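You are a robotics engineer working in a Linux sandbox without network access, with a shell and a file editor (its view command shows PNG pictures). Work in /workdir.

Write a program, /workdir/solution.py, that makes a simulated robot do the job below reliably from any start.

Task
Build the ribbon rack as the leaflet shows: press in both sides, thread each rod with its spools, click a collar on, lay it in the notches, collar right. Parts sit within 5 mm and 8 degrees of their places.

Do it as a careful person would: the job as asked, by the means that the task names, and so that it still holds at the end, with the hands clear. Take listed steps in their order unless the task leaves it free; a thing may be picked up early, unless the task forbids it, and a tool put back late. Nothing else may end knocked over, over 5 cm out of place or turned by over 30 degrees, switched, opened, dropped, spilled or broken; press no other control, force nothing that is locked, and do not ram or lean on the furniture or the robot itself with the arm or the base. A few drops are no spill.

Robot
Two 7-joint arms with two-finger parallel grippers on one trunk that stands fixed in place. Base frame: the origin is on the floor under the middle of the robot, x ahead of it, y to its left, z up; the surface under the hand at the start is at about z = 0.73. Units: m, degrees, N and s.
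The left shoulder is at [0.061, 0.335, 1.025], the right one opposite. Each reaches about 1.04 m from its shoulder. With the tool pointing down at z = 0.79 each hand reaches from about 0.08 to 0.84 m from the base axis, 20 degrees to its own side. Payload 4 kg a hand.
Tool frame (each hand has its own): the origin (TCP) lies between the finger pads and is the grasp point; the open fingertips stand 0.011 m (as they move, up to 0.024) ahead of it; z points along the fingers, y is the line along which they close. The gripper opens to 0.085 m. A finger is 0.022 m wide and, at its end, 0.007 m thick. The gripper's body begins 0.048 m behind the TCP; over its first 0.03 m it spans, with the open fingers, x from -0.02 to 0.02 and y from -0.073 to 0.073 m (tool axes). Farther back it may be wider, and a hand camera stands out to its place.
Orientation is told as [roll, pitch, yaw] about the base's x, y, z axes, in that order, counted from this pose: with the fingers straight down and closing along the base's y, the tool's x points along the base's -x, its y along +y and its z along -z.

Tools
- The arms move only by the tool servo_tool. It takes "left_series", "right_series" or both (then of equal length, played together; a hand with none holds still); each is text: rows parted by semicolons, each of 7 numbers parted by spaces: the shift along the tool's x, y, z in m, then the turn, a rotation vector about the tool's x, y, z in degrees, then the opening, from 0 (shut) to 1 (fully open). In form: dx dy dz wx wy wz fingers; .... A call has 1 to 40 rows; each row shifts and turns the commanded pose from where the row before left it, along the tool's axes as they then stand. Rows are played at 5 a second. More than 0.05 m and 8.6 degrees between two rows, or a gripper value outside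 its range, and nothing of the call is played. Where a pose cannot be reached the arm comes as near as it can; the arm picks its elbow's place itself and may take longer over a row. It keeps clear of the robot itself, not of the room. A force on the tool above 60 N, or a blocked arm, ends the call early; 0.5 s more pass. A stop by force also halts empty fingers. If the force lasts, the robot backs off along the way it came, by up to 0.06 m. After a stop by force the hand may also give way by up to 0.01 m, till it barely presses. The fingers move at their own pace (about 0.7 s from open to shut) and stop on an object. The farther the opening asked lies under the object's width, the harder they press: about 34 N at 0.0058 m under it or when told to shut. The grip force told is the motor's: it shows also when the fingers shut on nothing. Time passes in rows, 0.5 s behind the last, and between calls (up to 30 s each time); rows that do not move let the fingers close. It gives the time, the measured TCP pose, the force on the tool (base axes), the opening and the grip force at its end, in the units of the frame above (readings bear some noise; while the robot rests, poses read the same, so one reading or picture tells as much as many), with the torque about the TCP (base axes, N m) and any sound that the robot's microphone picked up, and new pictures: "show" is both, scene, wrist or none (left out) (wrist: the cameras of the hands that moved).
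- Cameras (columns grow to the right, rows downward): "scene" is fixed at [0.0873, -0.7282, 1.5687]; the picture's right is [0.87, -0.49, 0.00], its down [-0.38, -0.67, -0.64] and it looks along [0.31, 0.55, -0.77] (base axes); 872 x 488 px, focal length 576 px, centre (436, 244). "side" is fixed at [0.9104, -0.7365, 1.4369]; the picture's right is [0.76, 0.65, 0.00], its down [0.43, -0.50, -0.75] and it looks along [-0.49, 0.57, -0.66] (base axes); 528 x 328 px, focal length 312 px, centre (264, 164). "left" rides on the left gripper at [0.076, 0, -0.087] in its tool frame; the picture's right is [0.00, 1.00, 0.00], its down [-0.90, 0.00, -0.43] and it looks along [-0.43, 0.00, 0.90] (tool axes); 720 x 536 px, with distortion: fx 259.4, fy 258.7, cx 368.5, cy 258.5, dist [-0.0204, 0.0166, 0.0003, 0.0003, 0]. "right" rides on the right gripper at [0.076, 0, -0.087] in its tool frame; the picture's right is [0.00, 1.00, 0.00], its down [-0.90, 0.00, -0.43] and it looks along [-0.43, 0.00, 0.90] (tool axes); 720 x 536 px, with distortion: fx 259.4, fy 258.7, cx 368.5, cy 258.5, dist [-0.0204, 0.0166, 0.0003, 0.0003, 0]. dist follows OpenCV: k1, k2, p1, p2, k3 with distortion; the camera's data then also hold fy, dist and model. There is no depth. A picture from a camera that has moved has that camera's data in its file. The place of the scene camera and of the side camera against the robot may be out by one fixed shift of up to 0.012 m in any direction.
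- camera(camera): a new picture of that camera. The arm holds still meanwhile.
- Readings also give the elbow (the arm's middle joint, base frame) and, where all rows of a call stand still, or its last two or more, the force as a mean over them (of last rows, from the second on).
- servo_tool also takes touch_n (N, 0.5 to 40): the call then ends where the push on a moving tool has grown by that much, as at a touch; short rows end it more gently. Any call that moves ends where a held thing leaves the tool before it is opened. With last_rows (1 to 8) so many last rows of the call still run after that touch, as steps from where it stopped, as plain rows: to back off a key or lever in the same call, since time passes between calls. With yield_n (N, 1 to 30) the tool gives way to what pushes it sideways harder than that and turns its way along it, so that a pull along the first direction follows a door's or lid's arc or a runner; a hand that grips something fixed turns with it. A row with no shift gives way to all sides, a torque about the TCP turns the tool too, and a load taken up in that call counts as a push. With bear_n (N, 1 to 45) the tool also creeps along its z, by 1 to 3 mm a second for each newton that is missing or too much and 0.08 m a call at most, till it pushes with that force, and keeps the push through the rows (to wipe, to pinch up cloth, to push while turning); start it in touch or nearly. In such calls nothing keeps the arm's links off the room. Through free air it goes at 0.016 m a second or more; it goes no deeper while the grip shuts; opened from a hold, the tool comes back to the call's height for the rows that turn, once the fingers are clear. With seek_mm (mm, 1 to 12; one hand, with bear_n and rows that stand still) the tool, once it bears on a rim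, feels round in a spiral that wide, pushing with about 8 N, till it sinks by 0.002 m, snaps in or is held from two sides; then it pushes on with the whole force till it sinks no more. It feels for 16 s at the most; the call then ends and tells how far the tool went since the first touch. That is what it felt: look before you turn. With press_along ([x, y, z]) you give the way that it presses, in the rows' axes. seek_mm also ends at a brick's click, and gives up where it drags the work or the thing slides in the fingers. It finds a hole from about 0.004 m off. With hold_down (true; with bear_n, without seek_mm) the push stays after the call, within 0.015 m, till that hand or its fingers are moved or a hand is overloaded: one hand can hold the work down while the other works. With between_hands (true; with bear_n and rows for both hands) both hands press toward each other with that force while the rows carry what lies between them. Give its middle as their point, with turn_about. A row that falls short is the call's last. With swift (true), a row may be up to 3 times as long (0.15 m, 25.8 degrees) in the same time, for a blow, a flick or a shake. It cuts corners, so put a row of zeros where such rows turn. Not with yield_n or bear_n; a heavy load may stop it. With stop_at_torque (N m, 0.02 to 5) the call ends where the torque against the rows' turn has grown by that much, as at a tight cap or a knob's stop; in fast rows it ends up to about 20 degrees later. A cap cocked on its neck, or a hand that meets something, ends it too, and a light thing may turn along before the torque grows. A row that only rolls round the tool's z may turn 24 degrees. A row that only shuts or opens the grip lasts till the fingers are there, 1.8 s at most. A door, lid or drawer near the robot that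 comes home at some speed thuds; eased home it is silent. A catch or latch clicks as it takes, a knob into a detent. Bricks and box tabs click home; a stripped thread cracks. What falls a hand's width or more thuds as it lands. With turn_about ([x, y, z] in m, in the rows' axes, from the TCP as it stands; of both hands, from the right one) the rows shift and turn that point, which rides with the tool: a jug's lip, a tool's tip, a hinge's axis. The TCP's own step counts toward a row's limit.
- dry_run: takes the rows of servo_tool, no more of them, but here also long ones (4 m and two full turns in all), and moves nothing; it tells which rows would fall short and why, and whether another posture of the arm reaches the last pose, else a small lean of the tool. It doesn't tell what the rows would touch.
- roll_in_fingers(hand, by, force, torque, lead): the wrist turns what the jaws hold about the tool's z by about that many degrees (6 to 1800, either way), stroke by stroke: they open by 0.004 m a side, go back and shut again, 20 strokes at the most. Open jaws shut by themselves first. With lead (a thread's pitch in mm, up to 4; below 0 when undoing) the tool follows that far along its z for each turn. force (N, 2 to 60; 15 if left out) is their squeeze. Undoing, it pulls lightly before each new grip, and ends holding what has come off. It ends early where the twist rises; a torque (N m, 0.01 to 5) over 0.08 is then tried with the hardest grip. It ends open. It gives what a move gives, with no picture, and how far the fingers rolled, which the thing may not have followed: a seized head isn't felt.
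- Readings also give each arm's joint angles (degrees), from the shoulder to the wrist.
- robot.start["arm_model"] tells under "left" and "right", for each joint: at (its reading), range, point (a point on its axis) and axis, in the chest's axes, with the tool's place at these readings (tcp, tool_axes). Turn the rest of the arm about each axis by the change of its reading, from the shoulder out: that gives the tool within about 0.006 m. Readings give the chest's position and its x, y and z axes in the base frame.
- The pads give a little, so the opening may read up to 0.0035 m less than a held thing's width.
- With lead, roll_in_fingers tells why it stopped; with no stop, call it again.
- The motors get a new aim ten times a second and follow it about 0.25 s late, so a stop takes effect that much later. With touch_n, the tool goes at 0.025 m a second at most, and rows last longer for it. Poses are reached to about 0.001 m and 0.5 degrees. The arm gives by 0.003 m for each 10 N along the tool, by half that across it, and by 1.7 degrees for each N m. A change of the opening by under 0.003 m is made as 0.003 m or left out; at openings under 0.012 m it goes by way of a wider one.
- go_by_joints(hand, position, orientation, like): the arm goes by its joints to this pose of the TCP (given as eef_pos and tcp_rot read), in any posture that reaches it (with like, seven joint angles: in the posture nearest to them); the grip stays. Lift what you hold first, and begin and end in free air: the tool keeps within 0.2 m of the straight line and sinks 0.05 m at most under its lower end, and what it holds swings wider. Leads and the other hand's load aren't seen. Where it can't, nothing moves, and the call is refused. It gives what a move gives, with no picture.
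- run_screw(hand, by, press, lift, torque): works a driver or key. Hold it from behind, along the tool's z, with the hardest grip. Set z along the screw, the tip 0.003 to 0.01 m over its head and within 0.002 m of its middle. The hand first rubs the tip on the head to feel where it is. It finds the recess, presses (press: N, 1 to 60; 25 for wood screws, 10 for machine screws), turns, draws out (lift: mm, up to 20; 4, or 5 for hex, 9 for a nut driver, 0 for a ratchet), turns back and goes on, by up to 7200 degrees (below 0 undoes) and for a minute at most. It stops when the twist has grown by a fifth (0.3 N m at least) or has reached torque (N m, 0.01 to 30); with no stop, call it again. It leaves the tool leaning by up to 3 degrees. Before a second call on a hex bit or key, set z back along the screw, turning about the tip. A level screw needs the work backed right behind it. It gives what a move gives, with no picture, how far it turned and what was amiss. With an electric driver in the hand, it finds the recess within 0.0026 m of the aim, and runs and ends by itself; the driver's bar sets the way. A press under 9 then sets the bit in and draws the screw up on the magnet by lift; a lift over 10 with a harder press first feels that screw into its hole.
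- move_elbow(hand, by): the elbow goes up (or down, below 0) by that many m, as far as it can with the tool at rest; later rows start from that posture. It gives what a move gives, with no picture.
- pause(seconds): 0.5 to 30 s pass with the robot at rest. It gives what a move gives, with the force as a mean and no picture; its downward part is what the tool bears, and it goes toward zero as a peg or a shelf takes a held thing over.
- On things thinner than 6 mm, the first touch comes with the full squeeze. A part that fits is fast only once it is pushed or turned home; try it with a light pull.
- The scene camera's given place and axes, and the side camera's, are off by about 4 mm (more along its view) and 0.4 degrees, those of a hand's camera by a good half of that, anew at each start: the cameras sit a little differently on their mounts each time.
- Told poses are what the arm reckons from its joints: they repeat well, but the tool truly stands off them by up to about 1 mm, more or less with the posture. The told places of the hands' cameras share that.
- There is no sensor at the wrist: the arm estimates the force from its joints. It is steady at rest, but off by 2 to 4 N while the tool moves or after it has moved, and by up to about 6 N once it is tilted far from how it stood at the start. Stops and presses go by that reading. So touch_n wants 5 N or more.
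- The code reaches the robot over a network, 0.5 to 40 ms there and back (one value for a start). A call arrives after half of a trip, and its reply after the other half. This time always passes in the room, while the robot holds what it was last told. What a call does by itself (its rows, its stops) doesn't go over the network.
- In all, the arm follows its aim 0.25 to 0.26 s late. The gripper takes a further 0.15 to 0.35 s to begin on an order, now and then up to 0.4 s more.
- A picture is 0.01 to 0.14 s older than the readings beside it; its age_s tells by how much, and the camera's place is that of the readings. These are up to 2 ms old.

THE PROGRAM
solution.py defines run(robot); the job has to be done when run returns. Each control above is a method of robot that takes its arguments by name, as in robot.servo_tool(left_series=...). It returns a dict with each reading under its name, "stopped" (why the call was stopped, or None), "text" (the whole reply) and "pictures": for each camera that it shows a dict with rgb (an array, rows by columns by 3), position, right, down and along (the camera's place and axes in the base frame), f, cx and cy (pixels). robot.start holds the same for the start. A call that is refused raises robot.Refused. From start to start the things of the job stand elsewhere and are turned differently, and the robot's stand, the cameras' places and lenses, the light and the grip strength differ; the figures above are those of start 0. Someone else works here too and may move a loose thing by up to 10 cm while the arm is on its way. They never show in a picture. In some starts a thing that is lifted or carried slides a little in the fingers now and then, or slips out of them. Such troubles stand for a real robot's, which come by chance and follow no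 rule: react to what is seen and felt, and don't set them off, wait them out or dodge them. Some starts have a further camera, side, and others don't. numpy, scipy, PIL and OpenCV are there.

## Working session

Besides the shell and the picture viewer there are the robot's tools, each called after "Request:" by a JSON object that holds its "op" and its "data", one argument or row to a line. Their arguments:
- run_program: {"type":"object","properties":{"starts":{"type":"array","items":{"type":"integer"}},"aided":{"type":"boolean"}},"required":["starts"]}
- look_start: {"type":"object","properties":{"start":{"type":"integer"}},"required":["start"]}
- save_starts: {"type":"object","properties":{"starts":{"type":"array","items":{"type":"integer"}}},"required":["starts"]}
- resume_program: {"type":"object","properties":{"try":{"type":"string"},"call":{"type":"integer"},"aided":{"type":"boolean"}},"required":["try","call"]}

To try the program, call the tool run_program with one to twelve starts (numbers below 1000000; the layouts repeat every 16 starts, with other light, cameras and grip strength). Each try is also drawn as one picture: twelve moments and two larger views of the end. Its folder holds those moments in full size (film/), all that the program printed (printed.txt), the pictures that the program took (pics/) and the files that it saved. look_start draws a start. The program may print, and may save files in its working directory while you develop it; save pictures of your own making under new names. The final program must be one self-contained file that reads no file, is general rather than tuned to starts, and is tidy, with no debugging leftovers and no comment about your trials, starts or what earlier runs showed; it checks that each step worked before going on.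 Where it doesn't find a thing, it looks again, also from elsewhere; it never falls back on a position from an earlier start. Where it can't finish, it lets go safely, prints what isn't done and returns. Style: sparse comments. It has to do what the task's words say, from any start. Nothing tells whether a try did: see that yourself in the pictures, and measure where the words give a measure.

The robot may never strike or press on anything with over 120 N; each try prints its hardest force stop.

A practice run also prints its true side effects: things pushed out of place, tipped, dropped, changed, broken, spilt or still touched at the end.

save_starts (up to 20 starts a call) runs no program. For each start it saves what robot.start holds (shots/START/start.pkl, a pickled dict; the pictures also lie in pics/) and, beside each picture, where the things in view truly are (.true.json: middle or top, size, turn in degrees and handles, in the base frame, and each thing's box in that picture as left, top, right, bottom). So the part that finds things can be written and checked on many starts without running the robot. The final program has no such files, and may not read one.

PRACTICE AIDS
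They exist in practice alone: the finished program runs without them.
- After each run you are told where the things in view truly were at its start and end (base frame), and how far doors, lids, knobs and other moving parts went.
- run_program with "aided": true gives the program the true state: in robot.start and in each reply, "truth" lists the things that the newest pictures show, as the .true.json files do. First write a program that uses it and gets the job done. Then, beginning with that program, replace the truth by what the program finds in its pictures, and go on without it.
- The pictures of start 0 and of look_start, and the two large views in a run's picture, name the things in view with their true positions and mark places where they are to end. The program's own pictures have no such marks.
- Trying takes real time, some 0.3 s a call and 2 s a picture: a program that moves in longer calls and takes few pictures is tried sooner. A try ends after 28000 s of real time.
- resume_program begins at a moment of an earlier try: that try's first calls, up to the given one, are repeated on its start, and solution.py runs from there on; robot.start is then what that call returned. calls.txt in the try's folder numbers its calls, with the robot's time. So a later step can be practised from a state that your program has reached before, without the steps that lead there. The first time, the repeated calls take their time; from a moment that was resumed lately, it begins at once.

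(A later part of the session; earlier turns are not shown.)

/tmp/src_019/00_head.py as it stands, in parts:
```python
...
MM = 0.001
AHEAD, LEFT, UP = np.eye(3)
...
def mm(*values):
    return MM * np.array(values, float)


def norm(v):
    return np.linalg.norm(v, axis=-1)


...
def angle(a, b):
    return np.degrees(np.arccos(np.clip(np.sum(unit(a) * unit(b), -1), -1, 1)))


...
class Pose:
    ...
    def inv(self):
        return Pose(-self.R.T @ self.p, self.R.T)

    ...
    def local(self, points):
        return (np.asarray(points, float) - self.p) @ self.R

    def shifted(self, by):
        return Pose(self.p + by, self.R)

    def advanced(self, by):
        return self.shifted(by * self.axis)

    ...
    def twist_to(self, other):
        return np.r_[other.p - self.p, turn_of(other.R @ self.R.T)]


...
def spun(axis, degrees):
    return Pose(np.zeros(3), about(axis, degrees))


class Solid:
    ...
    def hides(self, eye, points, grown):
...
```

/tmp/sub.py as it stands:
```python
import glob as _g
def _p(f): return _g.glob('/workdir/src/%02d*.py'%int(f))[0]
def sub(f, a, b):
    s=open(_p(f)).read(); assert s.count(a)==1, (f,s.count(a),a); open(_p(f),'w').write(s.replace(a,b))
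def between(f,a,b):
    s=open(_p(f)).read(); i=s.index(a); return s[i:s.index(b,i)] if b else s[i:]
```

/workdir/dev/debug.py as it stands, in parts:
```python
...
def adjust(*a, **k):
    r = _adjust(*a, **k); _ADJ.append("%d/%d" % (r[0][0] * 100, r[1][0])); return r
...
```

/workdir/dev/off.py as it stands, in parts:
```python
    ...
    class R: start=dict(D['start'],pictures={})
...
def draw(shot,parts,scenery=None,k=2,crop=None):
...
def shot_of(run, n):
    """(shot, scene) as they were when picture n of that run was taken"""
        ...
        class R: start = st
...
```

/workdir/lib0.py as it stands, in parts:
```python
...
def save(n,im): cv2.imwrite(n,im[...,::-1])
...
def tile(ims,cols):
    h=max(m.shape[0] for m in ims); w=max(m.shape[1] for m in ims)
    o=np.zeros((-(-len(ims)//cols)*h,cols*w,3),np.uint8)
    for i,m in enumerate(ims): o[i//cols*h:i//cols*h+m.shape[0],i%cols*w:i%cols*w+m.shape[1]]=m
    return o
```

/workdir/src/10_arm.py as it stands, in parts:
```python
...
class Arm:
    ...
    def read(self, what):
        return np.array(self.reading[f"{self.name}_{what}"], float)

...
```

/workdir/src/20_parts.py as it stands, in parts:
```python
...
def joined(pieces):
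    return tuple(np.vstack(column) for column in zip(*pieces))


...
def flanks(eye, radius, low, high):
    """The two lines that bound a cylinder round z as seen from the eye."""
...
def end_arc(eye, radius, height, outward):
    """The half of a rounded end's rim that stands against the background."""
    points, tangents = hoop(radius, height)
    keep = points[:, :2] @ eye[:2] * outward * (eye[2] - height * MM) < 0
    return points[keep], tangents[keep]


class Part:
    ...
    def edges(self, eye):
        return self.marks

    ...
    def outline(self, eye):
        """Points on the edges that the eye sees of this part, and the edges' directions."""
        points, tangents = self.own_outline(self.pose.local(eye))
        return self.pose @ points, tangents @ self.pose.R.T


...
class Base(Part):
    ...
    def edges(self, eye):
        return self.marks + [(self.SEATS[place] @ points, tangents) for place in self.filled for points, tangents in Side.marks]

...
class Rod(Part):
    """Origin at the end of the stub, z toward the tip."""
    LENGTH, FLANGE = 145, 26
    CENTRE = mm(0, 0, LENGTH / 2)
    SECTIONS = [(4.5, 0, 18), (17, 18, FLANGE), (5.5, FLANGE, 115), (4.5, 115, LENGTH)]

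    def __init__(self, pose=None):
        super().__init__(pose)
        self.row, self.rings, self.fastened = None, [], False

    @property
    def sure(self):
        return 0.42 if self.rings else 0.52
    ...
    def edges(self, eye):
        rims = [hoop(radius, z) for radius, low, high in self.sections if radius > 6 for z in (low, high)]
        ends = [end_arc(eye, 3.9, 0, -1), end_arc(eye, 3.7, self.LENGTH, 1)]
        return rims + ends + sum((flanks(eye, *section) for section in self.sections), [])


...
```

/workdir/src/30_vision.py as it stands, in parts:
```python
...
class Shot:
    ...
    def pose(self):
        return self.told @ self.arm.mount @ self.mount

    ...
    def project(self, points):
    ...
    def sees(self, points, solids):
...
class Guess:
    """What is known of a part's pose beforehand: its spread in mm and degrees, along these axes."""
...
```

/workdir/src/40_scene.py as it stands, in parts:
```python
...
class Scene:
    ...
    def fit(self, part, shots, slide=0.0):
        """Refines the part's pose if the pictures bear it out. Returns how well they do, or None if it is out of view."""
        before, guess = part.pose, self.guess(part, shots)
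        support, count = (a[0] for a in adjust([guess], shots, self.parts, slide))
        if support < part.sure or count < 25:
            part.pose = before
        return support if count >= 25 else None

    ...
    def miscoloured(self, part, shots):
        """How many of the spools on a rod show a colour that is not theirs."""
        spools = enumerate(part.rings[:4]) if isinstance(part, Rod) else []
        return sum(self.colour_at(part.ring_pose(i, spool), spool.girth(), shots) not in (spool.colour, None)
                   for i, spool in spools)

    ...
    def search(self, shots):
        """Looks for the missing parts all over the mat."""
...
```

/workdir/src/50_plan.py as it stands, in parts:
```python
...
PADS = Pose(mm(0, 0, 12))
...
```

```bash
cd /workdir && awk '$1>150 && $1<192' runs/021_start50/log.txt | cut -c1-220; echo; awk '$1>630 && $1<651' runs/021_start50/log.txt | cut -c1-420; echo; awk '$1>859 && $1<990' runs/021_start78/log.txt | cut -c1-220
```

```text
 151.3   shot 15 left bias [ 1.7 -0.1 -0.6] j [-43.  60. -41.  70.  61.  54. 112.]
 151.3   fit rod 90/115 moved [-0.3 -0.9 -0.6] tilt 96.6
 151.3 STAND 1
 151.3   TAKE rod [ -35.6 -325.7   11.1] 1.40 right az330 tilt26 cam-0.4 in part [-16.    0.   69.8] open 27
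 163.1   shot 16 right bias [-0.8  0.6 -0.6] j [ 7. 48. 15. 84. 22. 76. 14.]
 163.1   fit rod 86/119 moved [-0.8  0.3  0.2] tilt 97.4
 178.0   shot 17 right bias [-0.7  0.3 -1. ] j [   7.   82.  -44.   50.   28.   68. -113.]
 178.0   fit block 0/0 moved [0. 0. 0.] tilt 0.0
 178.0   measure az299 tilt70 cam+0.9 hold [-3.9  0.1 -4.8] [ 0.  -9.9  0.1] gap 11.1 supports 47/10 25/10 17/58 31/10 35/13 42/10 0/0
 178.0 TROUBLE stand there is no way to put the rod in its place
 178.0 PUT_AWAY <<run_path>.Arm object at 0x7fce80700050>
 188.5      right [ -74.  -305.5   70.4] F [-2.7 -0.5 -0.5] gap 11.1 stopped in row 11 (right hand): the force on the tool changed by as much as was asked; the commanded pose now lies on the row's line, as far along as t
 191.8 LOOK_AGAIN

 630.6   shot 56 right bias [-0.5  0.3 -0.8] j [ 30.  45. -14.  71.  18.  46. -62.]
 630.6   fit rod 69/101 moved [ 0.3 -1.1 -0.1] tilt 0.0
 630.6 THREAD rod
 630.6   TAKE white spool [ 88.7 315.5  10.6] 0.66 left az259 tilt38 cam+0.6 in part [-0.6 -3.6 11.7] open 66
 640.4   shot 57 left bias [ 1.6  0.2 -0.6] j [-41.  57.  44.  87.   3.  48. -94.]
 640.4   fit white spool 92/105 moved [-0.1 -0.5  0.2] tilt 0.0
 649.8   take failed: ['[ 86.9 311.7  81.7] F[-0.3 -0.5 -0.2] g66.0', '[ 88.5 311.7  52. ] F[-0.3 -0.3 -1.1] g66.0', '[ 87.6 311.1  22.4] F[-1.6  2.  -1.4] g66.0', '[ 87.5 310.9  23.8] F[-2.2  0.6 -0.8] g42.0', '[ 87.4 311.   22.8] F[-1.8  0.2 -3.2] g66.0', '[ 87.5 310.9  82.7] F[ 0.2 -0.7 -1.7] g66.0']
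 649.8 TROUBLE thread the white spool was missed
 649.8 LOOK_AGAIN

 859.8 LAY rod
 859.8   TAKE rod [ 94.5 135.9  76. ] 4.40 left az77 tilt79 cam+1.0 in part [ 3.3 15.4 72.8] open 66
 871.5   shot 75 left bias [-0.2 -1.1 -0.2] j [ 23.  84. -58.  74. -23.  56. 117.]
 871.5   fit rod 72/215 moved [ 0.1 -1.7 -0.1] tilt 0.0
 882.8      left [ 20.8  78.  163.7] F [1.6 0.1 1.3] gap 32.7 stopped in row 13 (left hand): the held thing left the tool; the commanded pose is now the measured one
 882.8 TROUBLE lay the rod slipped out of the fingers
 882.8 LOOK_AGAIN
 887.1   shot 76 left bias [ 0.1 -1.4 -0. ] j [-20.  23. -45. 102.  42.  61. 126.]
 897.4   shot 77 left bias [-0.4 -1.5 -0.1] j [ -35.   24.   23.   93.  -12.   66. -128.]
 899.7   shot 78 left bias [-0.1 -1.4 -0.2] j [ -16.   32.   17.   80.  -41.   82. -122.]
 906.3   shot 79 left bias [-0.4 -0.8 -0.4] j [ -9.  45. -22.  55.  -2.  90.  48.]
 913.5   shot 80 right bias [ 0.4 -0.1 -0.7] j [-13.  30.  10.  78.   5.  82. -82.]
 916.2   shot 81 right bias [ 0.6  0.  -0.5] j [ -51.   11.   -8.  119.   33.   59. -156.]
 922.0   shot 82 right bias [ 0.8  0.4 -0.4] j [  35.   21.  -49.  112.  -56.   65. -139.]
 932.9   shot 83 right bias [ 0.9  0.4 -0.5] j [ 31.  30.  17.  81.  30.  73. 110.]
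 932.9   review 28/44 62/44 68/44 36/44 0/0 0/0 9/44 14/44 59/1533 61/1345 58/1138 lost
 932.9   search rod (array([-39.3, 106.4,  34.8]), array([-0.9,  0.4, -0.1]))
 932.9 LAY rod
 932.9   TAKE rod [-39.3 106.4  34.8] 8.63 left az124 tilt33 cam-0.5 in part [ 7.7 12.9 75.5] open 58
 956.4   shot 84 left bias [-0.3 -1.3 -0.1] j [ -32.   32.   -6.  123. -130.    9.  -66.]
 956.4   fit rod 64/271 moved [-0.4  0.1 -0.3] tilt 97.4
 975.8   shot 85 left bias [-0.3 -1.3  0.2] j [-65.  58.  -6.  58.  34.  80.   6.]
 975.8   fit base 72/202 moved [-0.  -1.3 -0.8] tilt 0.0
 975.8   measure az224 tilt30 cam-0.3 hold [0.1 0.6 1.8] [ 0.  -0.1  0.1] gap 50.2 supports 21/75 17/70 20/71 21/69 22/78 11/69 72/202
 980.0      left [-63.4  -5.1  97.5] F [ 1.3 -0.4 -0.1] gap 50.2 
 982.1      left [-64.   -4.6  87.1] F [0.7 1.1 1.5] gap 50.2 
 983.3      left [-64.   -4.7  87.2] F [0.7 0.9 1.5] gap 50.2 
 983.3   lower None
 986.6   shot 86 left bias [-0.5 -1.1 -0.4] j [-67.  55.  -6.  59.  33.  82.   5.]
 986.6   fit rod 62/260 moved [ 0.2  0.6 -1.9] tilt 89.8
 986.6 INSPECT
 989.4   shot 87 left bias [-0.3 -1.  -0.1] j [-58.  51. -20.  46.  34.  89.  62.]
```

```bash
cd /workdir && awk '$1>116 && $1<211' runs/021_start53/log.txt | cut -c1-170; grep -h "fit block\|fit rails" runs/0{15,17,21}_*/log.txt | cut -c1-70 | awk '{printf "%s | ", substr($0,10)} NR%2==0{print ""}'
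```

```text
 116.2   shot 12 left bias [-0.9  0.3  0. ] j [ -6.  53. -20.  69.  18.  62. 122.]
 116.2   fit rod 87/90 moved [-0.3 -1.9 -0.4] tilt 96.1
 116.2 STAND 1
 116.2   TAKE rod [114.3 347.9  11.2] 1.01 left az31 tilt14 cam+0.2 in part [-14.9   0.   66.1] open 27
 118.9   shot 13 left bias [-1.1  0.2 -0.3] j [ -2.  69. -23.  34.  12.  90. 134.]
 118.9   fit rod 83/129 moved [-0.2 -0.4  0. ] tilt 96.2
 134.1   shot 14 left bias [-1.1 -0.1 -0.1] j [-88.  66.  16. 120. 102.  68.  -8.]
 134.1   fit block 68/44 moved [-5.7  0.3 -0.1] tilt 0.0
 134.1   measure az179 tilt81 cam-1.0 hold [ 0.  0. -0.] [ 0.  -0.4 -0. ] gap 10.6 supports 20/84 24/71 18/90 18/61 22/94 15/49 68/44
 136.5   shot 15 left bias [-0.9 -0.   0.3] j [-88.  66.  15. 120. 101.  68.  -8.]
 136.5   fit block 72/44 moved [-0.6  0.2  0.5] tilt 0.0
 136.5   measure az179 tilt81 cam-1.0 hold [-0.  -0.   0.1] [-0.  0.  0.] gap 10.6 supports 22/82 27/71 22/86 46/47 24/94 22/49 72/44
 139.3      left [-127.2  136.5   93.5] F [-2.  -2.8 -3.1] gap 10.6 
 141.0      left [-126.9  136.6   88.1] F [-1.6 -4.  -1.1] gap 10.6 stopped in row 6 (left hand): the force on the tool changed by as much as was asked; the commanded pos
 142.1      left [-127.2  136.5   94.8] F [-2.4 -4.  -2.9] gap 10.6 
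 143.3      left [-128.5  136.4   93.6] F [-1.4 -4.1 -0.2] gap 10.6 
 145.1      left [-128.7  136.    87.8] F [-2.7 -3.1 -1.8] gap 10.6 stopped in row 6 (left hand): the force on the tool changed by as much as was asked; the commanded pos
 146.2      left [-128.8  136.2   94.9] F [-0.6 -2.4 -2.5] gap 10.6 
 147.3      left [-125.4  135.9   93.6] F [-1.2 -3.4 -0.4] gap 10.6 
 149.1      left [-125.5  136.1   88. ] F [-1.1 -4.1 -1.6] gap 10.6 stopped in row 6 (left hand): the force on the tool changed by as much as was asked; the commanded pos
 150.2      left [-125.5  136.1   95.2] F [-1.3 -2.2 -2.4] gap 10.6 
 151.3      left [-127.   134.6   93. ] F [-0.6 -2.5 -0.8] gap 10.6 
 153.1      left [-127.7  134.9   87.8] F [-0.1 -2.1 -0.1] gap 10.6 stopped in row 6 (left hand): the force on the tool changed by as much as was asked; the commanded pos
 154.2      left [-126.8  135.6   94.5] F [-0.8 -0.5 -1.9] gap 10.6 
 155.3      left [-127.1  137.    94.3] F [-1.7 -2.6 -1.9] gap 10.6 
 157.0      left [-127.1  137.3   88.1] F [-2.1 -2.2 -0.7] gap 10.6 stopped in row 6 (left hand): the force on the tool changed by as much as was asked; the commanded pos
 158.1      left [-127.2  137.4   94.2] F [-0.8 -1.2 -2.3] gap 10.6 
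 159.2      left [-129.9  136.    94.3] F [-1.1 -3.5 -1.7] gap 10.6 
 160.9      left [-129.9  136.    88.3] F [-0.9 -3.7 -1.8] gap 10.6 stopped in row 6 (left hand): the force on the tool changed by as much as was asked; the commanded pos
 162.1      left [-129.1  136.9   94.7] F [-2.2 -3.3 -1.7] gap 10.6 
 163.2      left [-124.5  135.6   93.9] F [-1.4 -2.5 -1.1] gap 10.6 
 164.9      left [-124.8  135.9   87.7] F [-2.1 -1.9  0.5] gap 10.6 stopped in row 6 (left hand): the force on the tool changed by as much as was asked; the commanded pos
 166.0      left [-124.8  135.9   94.6] F [-0.5 -2.1 -1.7] gap 10.6 
 167.1      left [-127.9  134.8   93.3] F [-1.9 -4.3 -2.4] gap 10.6 
 168.8      left [-128.4  135.2   88. ] F [-0.8 -1.2  0.3] gap 10.6 stopped in row 6 (left hand): the force on the tool changed by as much as was asked; the commanded pos
 169.9      left [-128.6  135.1   94.7] F [-1.6 -2.9 -1.8] gap 10.6 
 171.0      left [-128.3  137.1   94. ] F [-0.4 -2.6 -1.8] gap 10.6 
 172.7      left [-128.7  138.1   88. ] F [-0.7 -2.5  1.3] gap 10.6 stopped in row 6 (left hand): the force on the tool changed by as much as was asked; the commanded pos
 173.8      left [-128.2  137.5   94.5] F [-1.3 -2.9 -2. ] gap 10.6 
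 175.0      left [-126.1  134.7   93.9] F [-1.9 -3.3 -1.6] gap 10.6 
 176.6      left [-126.2  135.1   87.8] F [-1.1 -2.5  0.6] gap 10.6 stopped in row 6 (left hand): the force on the tool changed by as much as was asked; the commanded pos
 177.7      left [-126.4  135.1   94.6] F [-1.9 -2.4 -3.6] gap 10.6 
 178.8      left [-125.1  137.4   93.3] F [-1.9 -3.9 -1.3] gap 10.6 
 180.7      left [-125.6  137.8   88. ] F [-1.5 -3.7  0.6] gap 10.6 stopped in row 6 (left hand): the force on the tool changed by as much as was asked; the commanded pos
 181.8      left [-125.9  137.9   94.3] F [-0.9 -2.5 -1.6] gap 10.6 
 182.9      left [-129.1  134.8   93.9] F [-0.4 -2.2 -0.7] gap 10.6 
 184.6      left [-130.3  135.1   88.1] F [-1.4 -3.8 -0.6] gap 10.6 stopped in row 6 (left hand): the force on the tool changed by as much as was asked; the commanded pos
 185.7      left [-129.6  134.    94.4] F [ 0.5 -3.1 -2.8] gap 10.6 
 186.8      left [-130.1  137.7   93.7] F [-0.8 -1.6 -1. ] gap 10.6 
 188.6      left [-130.3  137.9   87.9] F [-2.2 -3.6 -1.2] gap 10.6 stopped in row 6 (left hand): the force on the tool changed by as much as was asked; the commanded pos
 189.7      left [-130.4  138.1   94.6] F [-0.1 -3.9 -1.5] gap 10.6 
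 191.0      left [-124.4  135.    93.4] F [-2.3 -2.8 -2. ] gap 10.6 
 192.8      left [-123.3  135.2   87.6] F [-1.8 -3.3 -0.6] gap 10.6 stopped in row 6 (left hand): the force on the tool changed by as much as was asked; the commanded pos
 193.9      left [-123.5  135.2   94.2] F [-0.8 -2.  -0.5] gap 10.6 
 195.0      left [-124.3  137.2   94.1] F [-0.4 -3.  -0.5] gap 10.6 
 196.7      left [-123.9  137.1   87.7] F [-1.2 -3.2  0.7] gap 10.6 stopped in row 6 (left hand): the force on the tool changed by as much as was asked; the commanded pos
 197.8      left [-124.   137.8   94.5] F [-1.1 -3.6 -0.6] gap 10.6 
 199.1      left [-131.2  136.5   93.6] F [-2.1 -1.8 -1.4] gap 10.6 
 200.9      left [-131.4  136.2   87.9] F [-0.6 -2.  -0.2] gap 10.6 stopped in row 6 (left hand): the force on the tool changed by as much as was asked; the commanded pos
 202.0      left [-131.5  135.9   95.1] F [-2.3 -2.4 -1.7] gap 10.6 
 203.3      left [-122.7  136.    93.3] F [-1.5 -2.8 -2.9] gap 10.6 
 205.4      left [-122.1  135.8   82.8] F [ 0.3 -4.  -1.5] gap 10.6 
 207.1      left [-122.7  135.7   70.2] F [-0.5 -4.2 -0.2] gap 10.6 
 207.1   lower None
 210.4   shot 16 left bias [-0.9  0.1 -0.2] j [-85.  63.  13. 121. 102.  71.  -6.]
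 210.4   fit rod 82/103 moved [ 3.8 -0.4 -0.7] tilt 0.0
 210.4 PRESS_SIDE left
 210.4   TAKE side [   4.2 -174.8   48.1] 1.31 right az155 tilt0 cam+0.0 in part [22.  0. 76.] open 18
fit block 0/0 moved [0. 0. 0.] tilt 0.0 | fit block 54/44 moved [ 0.5 -1.6  0.2] tilt 0.0 | 
fit block 50/44 moved [-0.3  1.2  0.3] tilt 0.0 | fit block 0/0 moved [0. 0. 0.] tilt 0.0 | 
fit block 86/13 moved [0. 0. 0.] tilt 0.0 | fit block 78/44 moved [ 1.5 -1.7  0.2] tilt 0.0 | 
fit block 73/44 moved [ 0.2 -0.8  0.4] tilt 0.0 | fit block 43/44 moved [0. 0. 0.] tilt 0.0 | 
fit block 0/0 moved [0. 0. 0.] tilt 0.0 | fit block 53/44 moved [-0.  -1.4  0.1] tilt 0.0 | 
fit block 59/44 moved [ 0.1 -0.9  0.2] tilt 0.0 | fit block 0/0 moved [0. 0. 0.] tilt 0.0 | 
fit block 68/44 moved [-2.4 -0.5  0.2] tilt 0.0 | fit block 47/44 moved [-0.1 -2.1  0.2] tilt 0.0 | 
fit block 51/44 moved [ 0.1 -0.1  0.2] tilt 0.0 | fit block 53/13 moved [0. 0. 0.] tilt 0.0 | 
fit block 0/0 moved [0. 0. 0.] tilt 0.0 | fit block 72/11 moved [0. 0. 0.] tilt 0.0 | 
fit block 59/44 moved [ 0.4 -1.5  0.1] tilt 0.0 | fit block 86/44 moved [-0.  -1.6  0.4] tilt 0.0 | 
fit block 0/0 moved [0. 0. 0.] tilt 0.0 | fit block 0/0 moved [0. 0. 0.] tilt 0.0 | 
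fit block 68/44 moved [-5.7  0.3 -0.1] tilt 0.0 | fit block 72/44 moved [-0.6  0.2  0.5] tilt 0.0 | 
fit block 29/44 moved [0. 0. 0.] tilt 0.0 | fit block 29/44 moved [0. 0. 0.] tilt 0.0 | 
fit block 77/44 moved [6.5 1.8 0. ] tilt 0.0 | fit block 79/44 moved [0.3 0.4 0.2] tilt 0.0 | 
fit block 84/44 moved [-0.4 -2.   0.1] tilt 0.0 | fit block 49/44 moved [-1.1 -0.3  0.1] tilt 0.0 | 
fit block 65/44 moved [-2.  -0.3  0.1] tilt 0.0 | fit block 60/44 moved [-0.   1.3 -0.2] tilt 0.0 | 
fit block 50/44 moved [ 0.7 -0.7  0.1] tilt 0.0 | 
```

```bash
cd /workdir && cat > /tmp/v.py <<'E'
exec(open('/workdir/dev/off.py').read())
ims=[]
for run,n in (('021_start50',16),('021_start50',17)):
    s,W=shot_of(run,n)
    if s.arm.held: s.arm.held.pose=s.tool@s.arm.hold
    ims.append(draw(s,W.parts,k=1))
save('/workdir/v/x.png',tile(ims,2))
E
python3 /tmp/v.py
```

```text
(no output)
```

View /workdir/v/x.png

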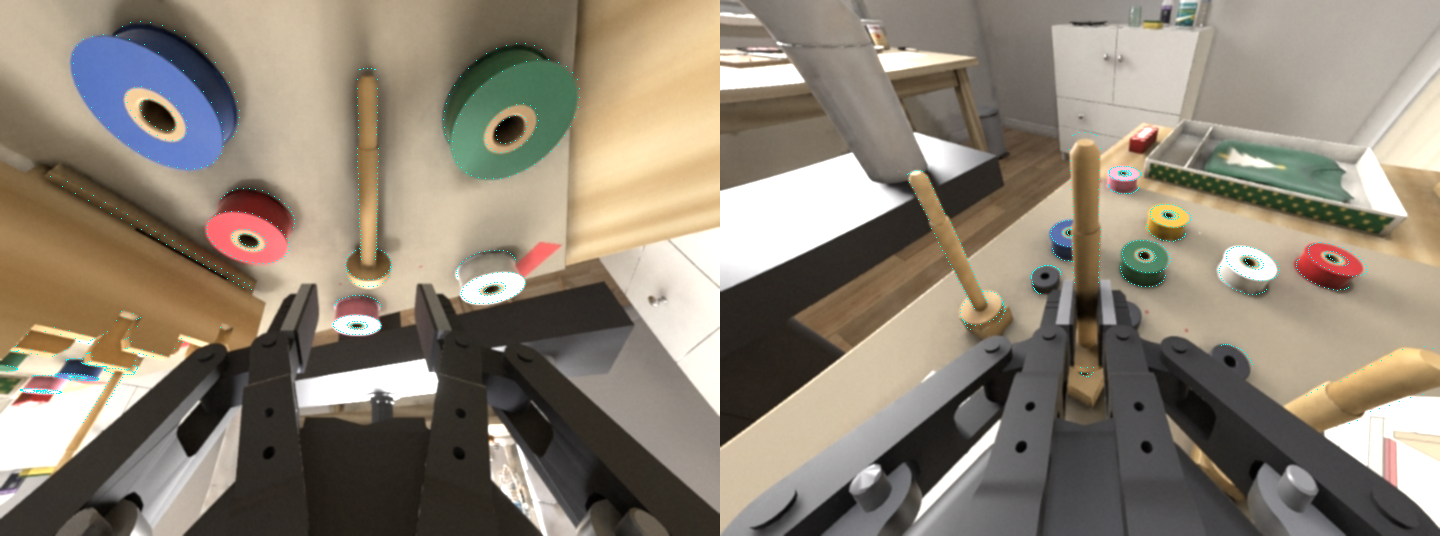

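```bash
cd /workdir && cat > /tmp/v.py <<'E'
exec(open('/workdir/dev/off.py').read())
s,W=shot_of('021_start50',17); a=s.arm; p=a.held; p.pose=s.tool@a.hold
print(a.hold.p*1e3,a.hold.axis, s.project(p.tip), s.project(p.pose.p), s.gap)
P,T=p.outline(s.pose.p); print(len(P))
for i,sol in enumerate(s.hand): print(i,sol.hides(s.pose.p,P,1.5e-3).sum(),end='; ')
for q in W.parts:
    if q is not p:
        n=sum(sol.hides(s.pose.p,P,-.3e-3).sum() for sol in q.solids)
        if n: print(q,n,W.kit.local(q.centre)*1e3, W.kit.local(s.pose.p)*1e3)
ims=[]
for run,n in (('021_start53',14),('021_start53',15)):
    s,W=shot_of(run,n)
    if s.arm.held: s.arm.held.pose=s.tool@s.arm.hold
    ims.append(draw(s,W.parts,k=4,crop=(W.blocks[0].pose.p,300)))
save('/workdir/v/x.png',tile(ims,2))
E
python3 /tmp/v.py
```

```text
[-60.96  -0.    38.28] [ 0.94  0.   -0.33] [364.25 136.41] [367.05 358.09] 11
119
0 35; 1 6; 2 17; 3 16; 4 0; 5 17; 6 35; 7 6; 8 16; 9 16; 10 0; 11 16; 12 0; 13 0; 14 0; 
```

View /workdir/v/x.png

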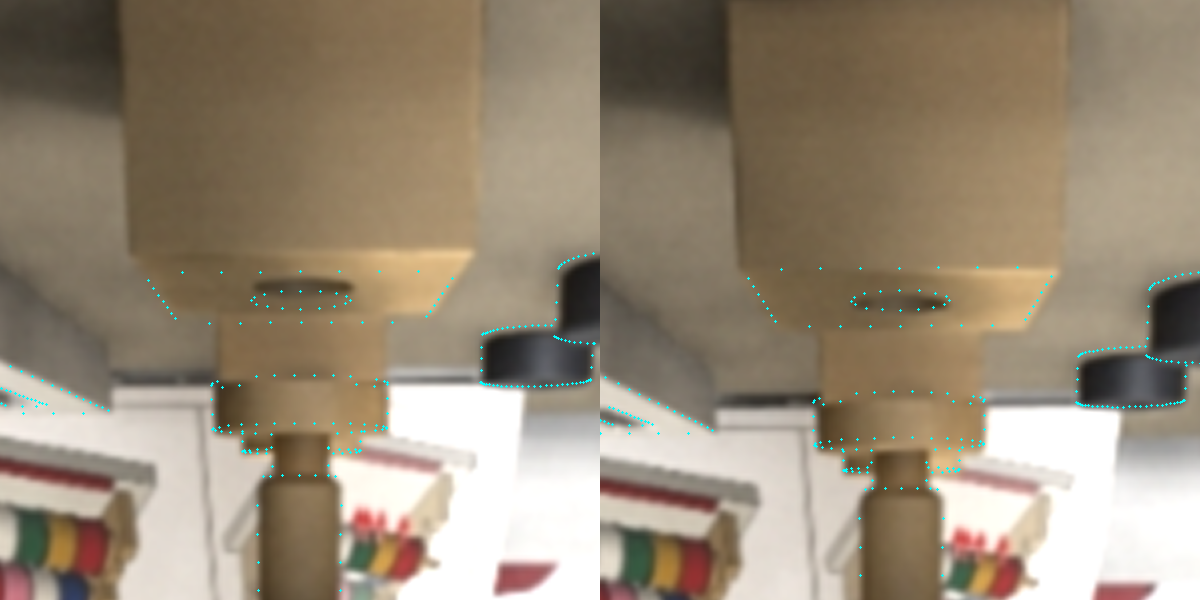

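```bash
cd /workdir && cat > /tmp/v.py <<'E'
exec(open('/workdir/dev/off.py').read())
s,W=shot_of('021_start50',17); a=s.arm; p=a.held; p.pose=s.tool@a.hold
P,T=p.outline(s.pose.p); L=p.pose.local(P)*1e3
print(np.c_[L,s.project(P),s.sees(P,[])][::6].round(0))
eye=p.pose.local(s.pose.p); print(eye*1e3)
for sec in p.sections: print(sec,[len(x[0]) for x in flanks(eye,*sec)])
pts=joined(p.edges(eye))[0]
for so in p.shape: print(so.hides(eye,pts,-.25e-3).sum(),end=' ')
print(len(pts))
E
python3 /tmp/v.py
```

```text
[[ -2.  17.  18. 340. 348.   0.]
 [-17.   4.  18. 361. 372.   1.]
 [ -9. -15.  18. 391. 359.   0.]
 [  9.  15.  26. 344. 327.   0.]
 [-11.  13.  26. 345. 358.   0.]
 [-16.  -7.  26. 379. 365.   0.]
 [  2. -17.  26. 394. 337.   0.]
 [  4.  -0. 145. 364. 132.   1.]
 [  3.  -2. 145. 370. 132.   1.]
 [ -0.   5.  33. 357. 335.   0.]
 [ -0.   5.  53. 356. 315.   0.]
 [ -0.   5.  74. 355. 291.   0.]
 [ -0.   5.  94. 353. 261.   1.]
 [ -0.  -5.  29. 376. 337.   0.]
 [ -0.  -5.  50. 377. 318.   0.]
 [ -0.  -5.  70. 378. 295.   0.]
 [ -0.  -5.  91. 379. 266.   1.]
 [ -0.  -5. 112. 380. 229.   1.]
 [ -0.   4. 135. 350. 170.   1.]
 [ -0.  -4. 128. 378. 189.   1.]]
[-77.48  -1.09 172.15]
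(4.5, 0, 18) [5, 5]
(17, 18, 26) [2, 2]
(5.5, 26, 115) [25, 25]
(4.5, 115, 145) [8, 8]
7 32 6 0 154
```

```bash
cd /workdir && cat > /tmp/m.py <<'E'
exec(open('/workdir/dev/off.py').read())
def fits(run,n,top=6):
    shot,W=shot_of(run,n); arm=shot.arm; part=arm.held; out=[]
    slips = mm(0, -11, 11, -22, 22, -33, 33) if isinstance(part, Rod) else [0]
    for pitch, slip, slide in [(0, 0, 3), *itertools.product((0, -15, 15, -35, 35), slips, [16])]:
        part.pose = shot.tool @ PADS @ spun(LEFT, pitch) @ PADS.inv @ arm.hold.advanced(slip)
        guess = Guess(part, (4, 0.5, 4), (0.3, 4, 0.3), shot.tool.R, (shot.tool @ PADS).p)
        sup,cnt = [x[0] for x in adjust([guess], [shot], W.parts, slide * MM, (5, 3, 2, 1.5))]
        doubt = 0.004 * slide + 0.001 * abs(pitch) + abs(slip) + 0.05 * W.miscoloured(part, [shot])
        h=shot.tool.inv@part.pose; c=arm.hold.local(PADS.p)
        out.append((sup-doubt,sup,cnt,(pitch,round(slip*1e3),slide),(h@c-PADS.p)*1e3,np.degrees(arm.hold.twist_to(h)[4]),part.pose))
    first=out[0]; out.sort(key=lambda o:-o[0])
    for o in [first]+out[:top]: print('%.2f %.2f %d'%o[:3],*o[3:5],'%.1f'%o[5])
    ims=[]
    for o in (first,out[0]):
        part.pose=o[-1]; ims.append(draw(shot,[part],W.parts,k=3,crop=(shot.tool.advanced(0.03).shifted(0.02*shot.tool.R[:,0]).p,420)))
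    return ims
if __name__=='__main__': save('/workdir/v/x.png',tile(fits(sys.argv[1],int(sys.argv[2])),2))
E
python3 /tmp/m.py 021_start50 17
```

```text
0.64 0.65 49 (0, 0, 3) [-0.09  0.14  0.78] -0.4
0.69 0.77 42 (-15, 0, 16) [-3.86  0.1  -4.81] -9.9
0.64 0.65 49 (0, 0, 3) [-0.09  0.14  0.78] -0.4
0.63 0.72 42 (-15, -11, 16) [-4.02  0.13 -4.27] -10.4
0.62 0.68 51 (0, 0, 16) [-2.16  0.08 -0.85] -0.9
0.58 0.66 49 (15, 0, 16) [0.14 0.09 4.21] 8.3
0.56 0.64 48 (0, -11, 16) [-5.66  0.13  4.39] 1.1
```

View /workdir/v/x.png

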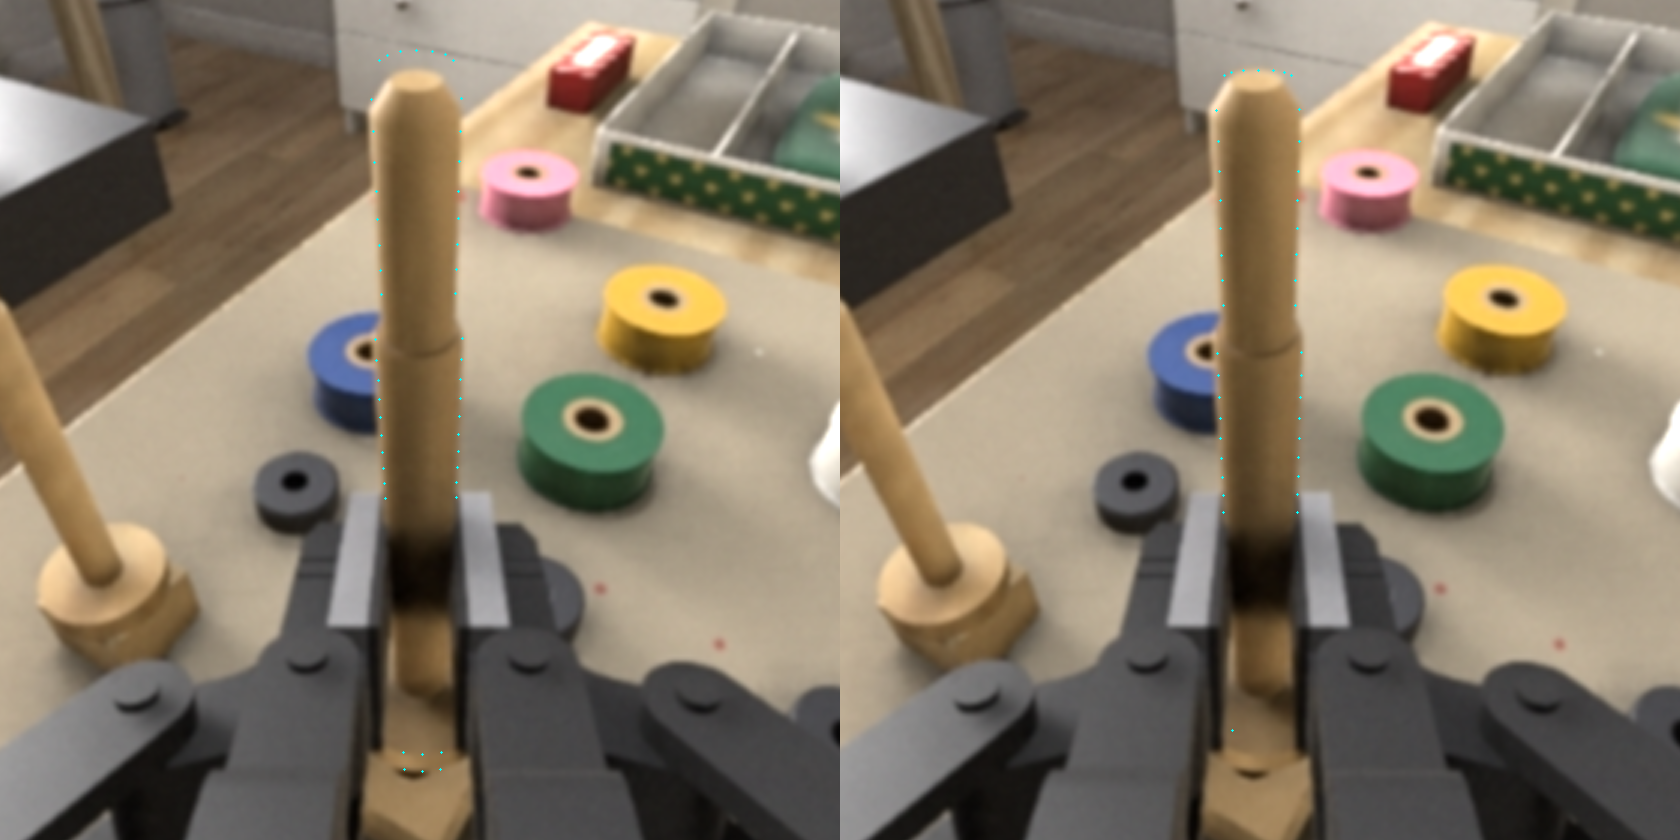

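```bash
cd /workdir && cat > /tmp/sl.py <<'E'
import glob,re,numpy as np
for f in sorted(glob.glob('/workdir/runs/0[12][5701]_*/log.txt')):
    if not re.search('01[57]_|021_',f): continue
    what='';last=None
    for l in open(f):
        m=re.search(r'TAKE (.*?) \[',l)
        if m: what=m.group(1)
        m=re.search(r'shot (\d+)',l)
        if m: last=m.group(1)
        m=re.search(r'measure (.*) hold \[(.*?)\] \[(.*?)\] gap (\S+)',l)
        if m:
            p=np.array(m.group(2).split(),float); r=np.array(m.group(3).split(),float)
            if np.abs(p).max()>2.2 or np.abs(r).max()>3: print(f.split('/')[3],last,what,m.group(1),p,r,m.group(4))
E
python3 /tmp/sl.py
```

```text
015_start34 100 red spool az89 tilt37 cam+0.6 [-2.8  0.3  4.4] [0.  0.8 0. ] 49.6
015_start34 123 collar az80 tilt24 cam+0.4 [-0.1  0.2 -0. ] [-0.  -3.1 -0. ] 29.6
015_start35 35 collar az140 tilt14 cam+0.3 [-1.9 -0.   1.7] [-0.  -3.2 -0. ] 29.9
015_start38 61 blue spool az159 tilt38 cam+0.6 [-4.   0.1  4.9] [0.  1.3 0. ] 49.7
015_start38 62 blue spool az160 tilt36 cam+0.6 [ 0.9  0.  -2. ] [-0.   9.3 -0. ] 49.7
015_start38 63 blue spool az161 tilt27 cam+0.5 [-0.9 -0.   1.3] [-0.  -5.5 -0. ] 49.7
015_start38 64 blue spool az159 tilt32 cam+0.5 [ 0.8 -0.  -1.5] [-0.  6. -0.] 49.7
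015_start38 65 blue spool az230 tilt26 cam+0.4 [-1.   0.   1.5] [ 0.  -6.2  0. ] 49.7
015_start38 86 collar az129 tilt14 cam+0.3 [-1.7 -0.4  2.3] [ 0.  -2.6  0. ] 29.5
015_start38 105 collar az160 tilt14 cam+0.3 [-1.6 -0.3  2.3] [ 0.  -2.4  0. ] 29.5
015_start40 32 collar az51 tilt14 cam+0.3 [-0.7  0.2  2.7] [ 0.  -3.1  0. ] 29.6
015_start40 51 collar az80 tilt14 cam+0.3 [-1.2  0.4  2.5] [-0.  -2.1 -0. ] 29.6
015_start40 70 collar az219 tilt14 cam+0.3 [-1.3  0.4  2.3] [-0.  -2.5 -0. ] 29.6
015_start42 65 rod az200 tilt71 cam+0.1 [ 3.5 -0.1 -2.5] [-0.   4.2  0.1] 50.1
017_start60 35 collar az139 tilt14 cam+0.3 [-1.6 -0.   2.5] [-0.  -3.7 -0. ] 30.0
017_start60 54 collar az119 tilt14 cam+0.3 [-1.9  0.   3. ] [-0.  -3.6 -0. ] 30.0
017_start60 73 collar az140 tilt15 cam+0.3 [-1.8 -0.1  2.8] [-0.  -3.3 -0. ] 29.6
017_start61 32 collar az147 tilt14 cam+0.3 [-1.6 -0.2  2. ] [-0.  -3.8 -0. ] 29.7
017_start61 60 collar az160 tilt15 cam+0.3 [-1.8 -0.1  3. ] [ 0.  -3.2  0. ] 29.9
017_start63 44 collar az159 tilt14 cam+0.3 [-2.4  0.5  3.1] [-0.  -2.2 -0. ] 29.6
017_start63 63 collar az49 tilt15 cam+0.3 [-1.3 -0.2  2.7] [ 0.  -2.1  0. ] 30.0
017_start63 72 gold spool az110 tilt29 cam+0.5 [-3.1 -0.2  6.1] [ 0.  -0.8  0. ] 49.6
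017_start63 88 white spool az109 tilt37 cam+0.6 [-2.4 -0.2 -0.1] [ -0.  -12.6  -0. ] 49.6
017_start63 92 collar az79 tilt14 cam+0.3 [-1.5 -0.2  2.9] [ 0.  -2.4  0. ] 30.0
021_start50 17 rod az299 tilt70 cam+0.9 [-3.9  0.1 -4.8] [ 0.  -9.9  0.1] 11.1
021_start50 54 blue spool az269 tilt30 cam+0.5 [-4.1 -0.1  5.9] [ 0.  -0.5  0. ] 49.5
021_start50 76 collar az70 tilt14 cam+0.3 [-1.2  0.1  2.3] [-0.  -2.2 -0. ] 30.0
021_start53 52 collar az128 tilt14 cam+0.3 [-0.8  0.   1.5] [-0.  -3.8 -0. ] 30.0
021_start53 92 collar az140 tilt14 cam+0.3 [-1.3 -0.1  2.3] [-0.  -3.2 -0. ] 30.0
021_start77 26 gold spool az70 tilt37 cam+0.6 [ 0.8  0.  -0.8] [0.  4.6 0. ] 50.0
021_start77 27 gold spool az60 tilt33 cam+0.6 [-0.7 -0.   0. ] [-0.  -5.2 -0. ] 50.0
021_start77 34 collar az140 tilt15 cam+0.3 [-1.4 -0.1  2.4] [-0.  -3.3 -0. ] 30.0
021_start77 44 white spool az170 tilt37 cam+0.6 [-0.6  0.   2.4] [-0.   3.9 -0. ] 49.6
021_start77 45 white spool az160 tilt34 cam+0.6 [-0.3 -0.   0.3] [ 0.  -4.5  0. ] 49.6
021_start77 73 collar az171 tilt15 cam+0.3 [-1.2 -0.1  2.3] [ 0.  -3.3  0. ] 30.0
021_start78 35 collar az129 tilt15 cam+0.3 [-1.8 -0.1  3. ] [-0.  -3.1 -0. ] 29.7
021_start78 51 red spool az230 tilt38 cam+0.6 [-2.7 -0.   3.6] [0.1 0.3 0. ] 49.5
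021_start78 72 collar az110 tilt14 cam+0.3 [-2.1 -0.   3.1] [ 0.  -3.3  0. ] 30.0
```

```bash
cd /workdir && cp -r src /tmp/src_021 && cat > /tmp/e.py <<'E'
exec(open('/tmp/sub.py').read())
sub(20,"(5.5, FLANGE, 115), (4.5, 115, LENGTH)]","(5.5, FLANGE, 115), (4.5, 115, 141), (2.5, 141, LENGTH)]")
sub(20,"""        ends = [end_arc(eye, 3.9, 0, -1), end_arc(eye, 3.7, self.LENGTH, 1)]
        return rims + ends + sum((flanks(eye, *section) for section in self.sections), [])
""","""        ends = [end_arc(eye, 3.9, 0, -1), end_arc(eye, 2.5, self.LENGTH, 1)]
        if angle(eye - mm(0, 0, self.LENGTH), UP) > 116:
            ends.append(end_arc(eye, 4.5, 141, 1))
        return rims + ends + sum((flanks(eye, *section) for section in self.sections if section[0] > 3), [])
""")
E
python3 /tmp/e.py; python3 /tmp/m.py 021_start50 17
cat > /tmp/v.py <<'E'
exec(open('/workdir/dev/off.py').read())
ims=[]
for run,n in (('021_start50',16),('021_start50',17),('021_start53',13),('021_start53',27),('021_start53',16),('021_start53',12)):
    s,W=shot_of(run,n)
    if s.arm.held: s.arm.held.pose=s.tool@s.arm.hold
    p=min(W.rods,key=lambda r:norm(r.centre-s.tool.p)); print(W.fit(p,[s],2*MM))
    for z in (141,3): ims.append(draw(s,[p],W.parts,k=6,crop=(p.pose@mm(0,0,z),150)))
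save('/workdir/v/x.png',tile(ims,6))
E
python3 /tmp/v.py
```

```text
0.76 0.77 49 (0, 0, 3) [-1.8   0.09 -0.9 ] -1.2
0.77 0.85 40 (-15, 0, 16) [-3.65  0.08 -5.17] -9.6
0.76 0.77 49 (0, 0, 3) [-1.8   0.09 -0.9 ] -1.2
0.71 0.77 49 (0, 0, 16) [-1.8   0.09 -0.9 ] -1.2
0.66 0.75 40 (-15, -11, 16) [-3.78  0.15 -4.34] -10.5
0.56 0.64 47 (15, 0, 16) [0.99 0.07 3.08] 8.9
0.56 0.63 45 (0, -11, 16) [-7.91  0.11  5.75] 1.7
0.8857122564780469
0.6764850964961969
0.8140646816338301
0.7758321422702281
0.7887852995468736
0.8729753209668647
```

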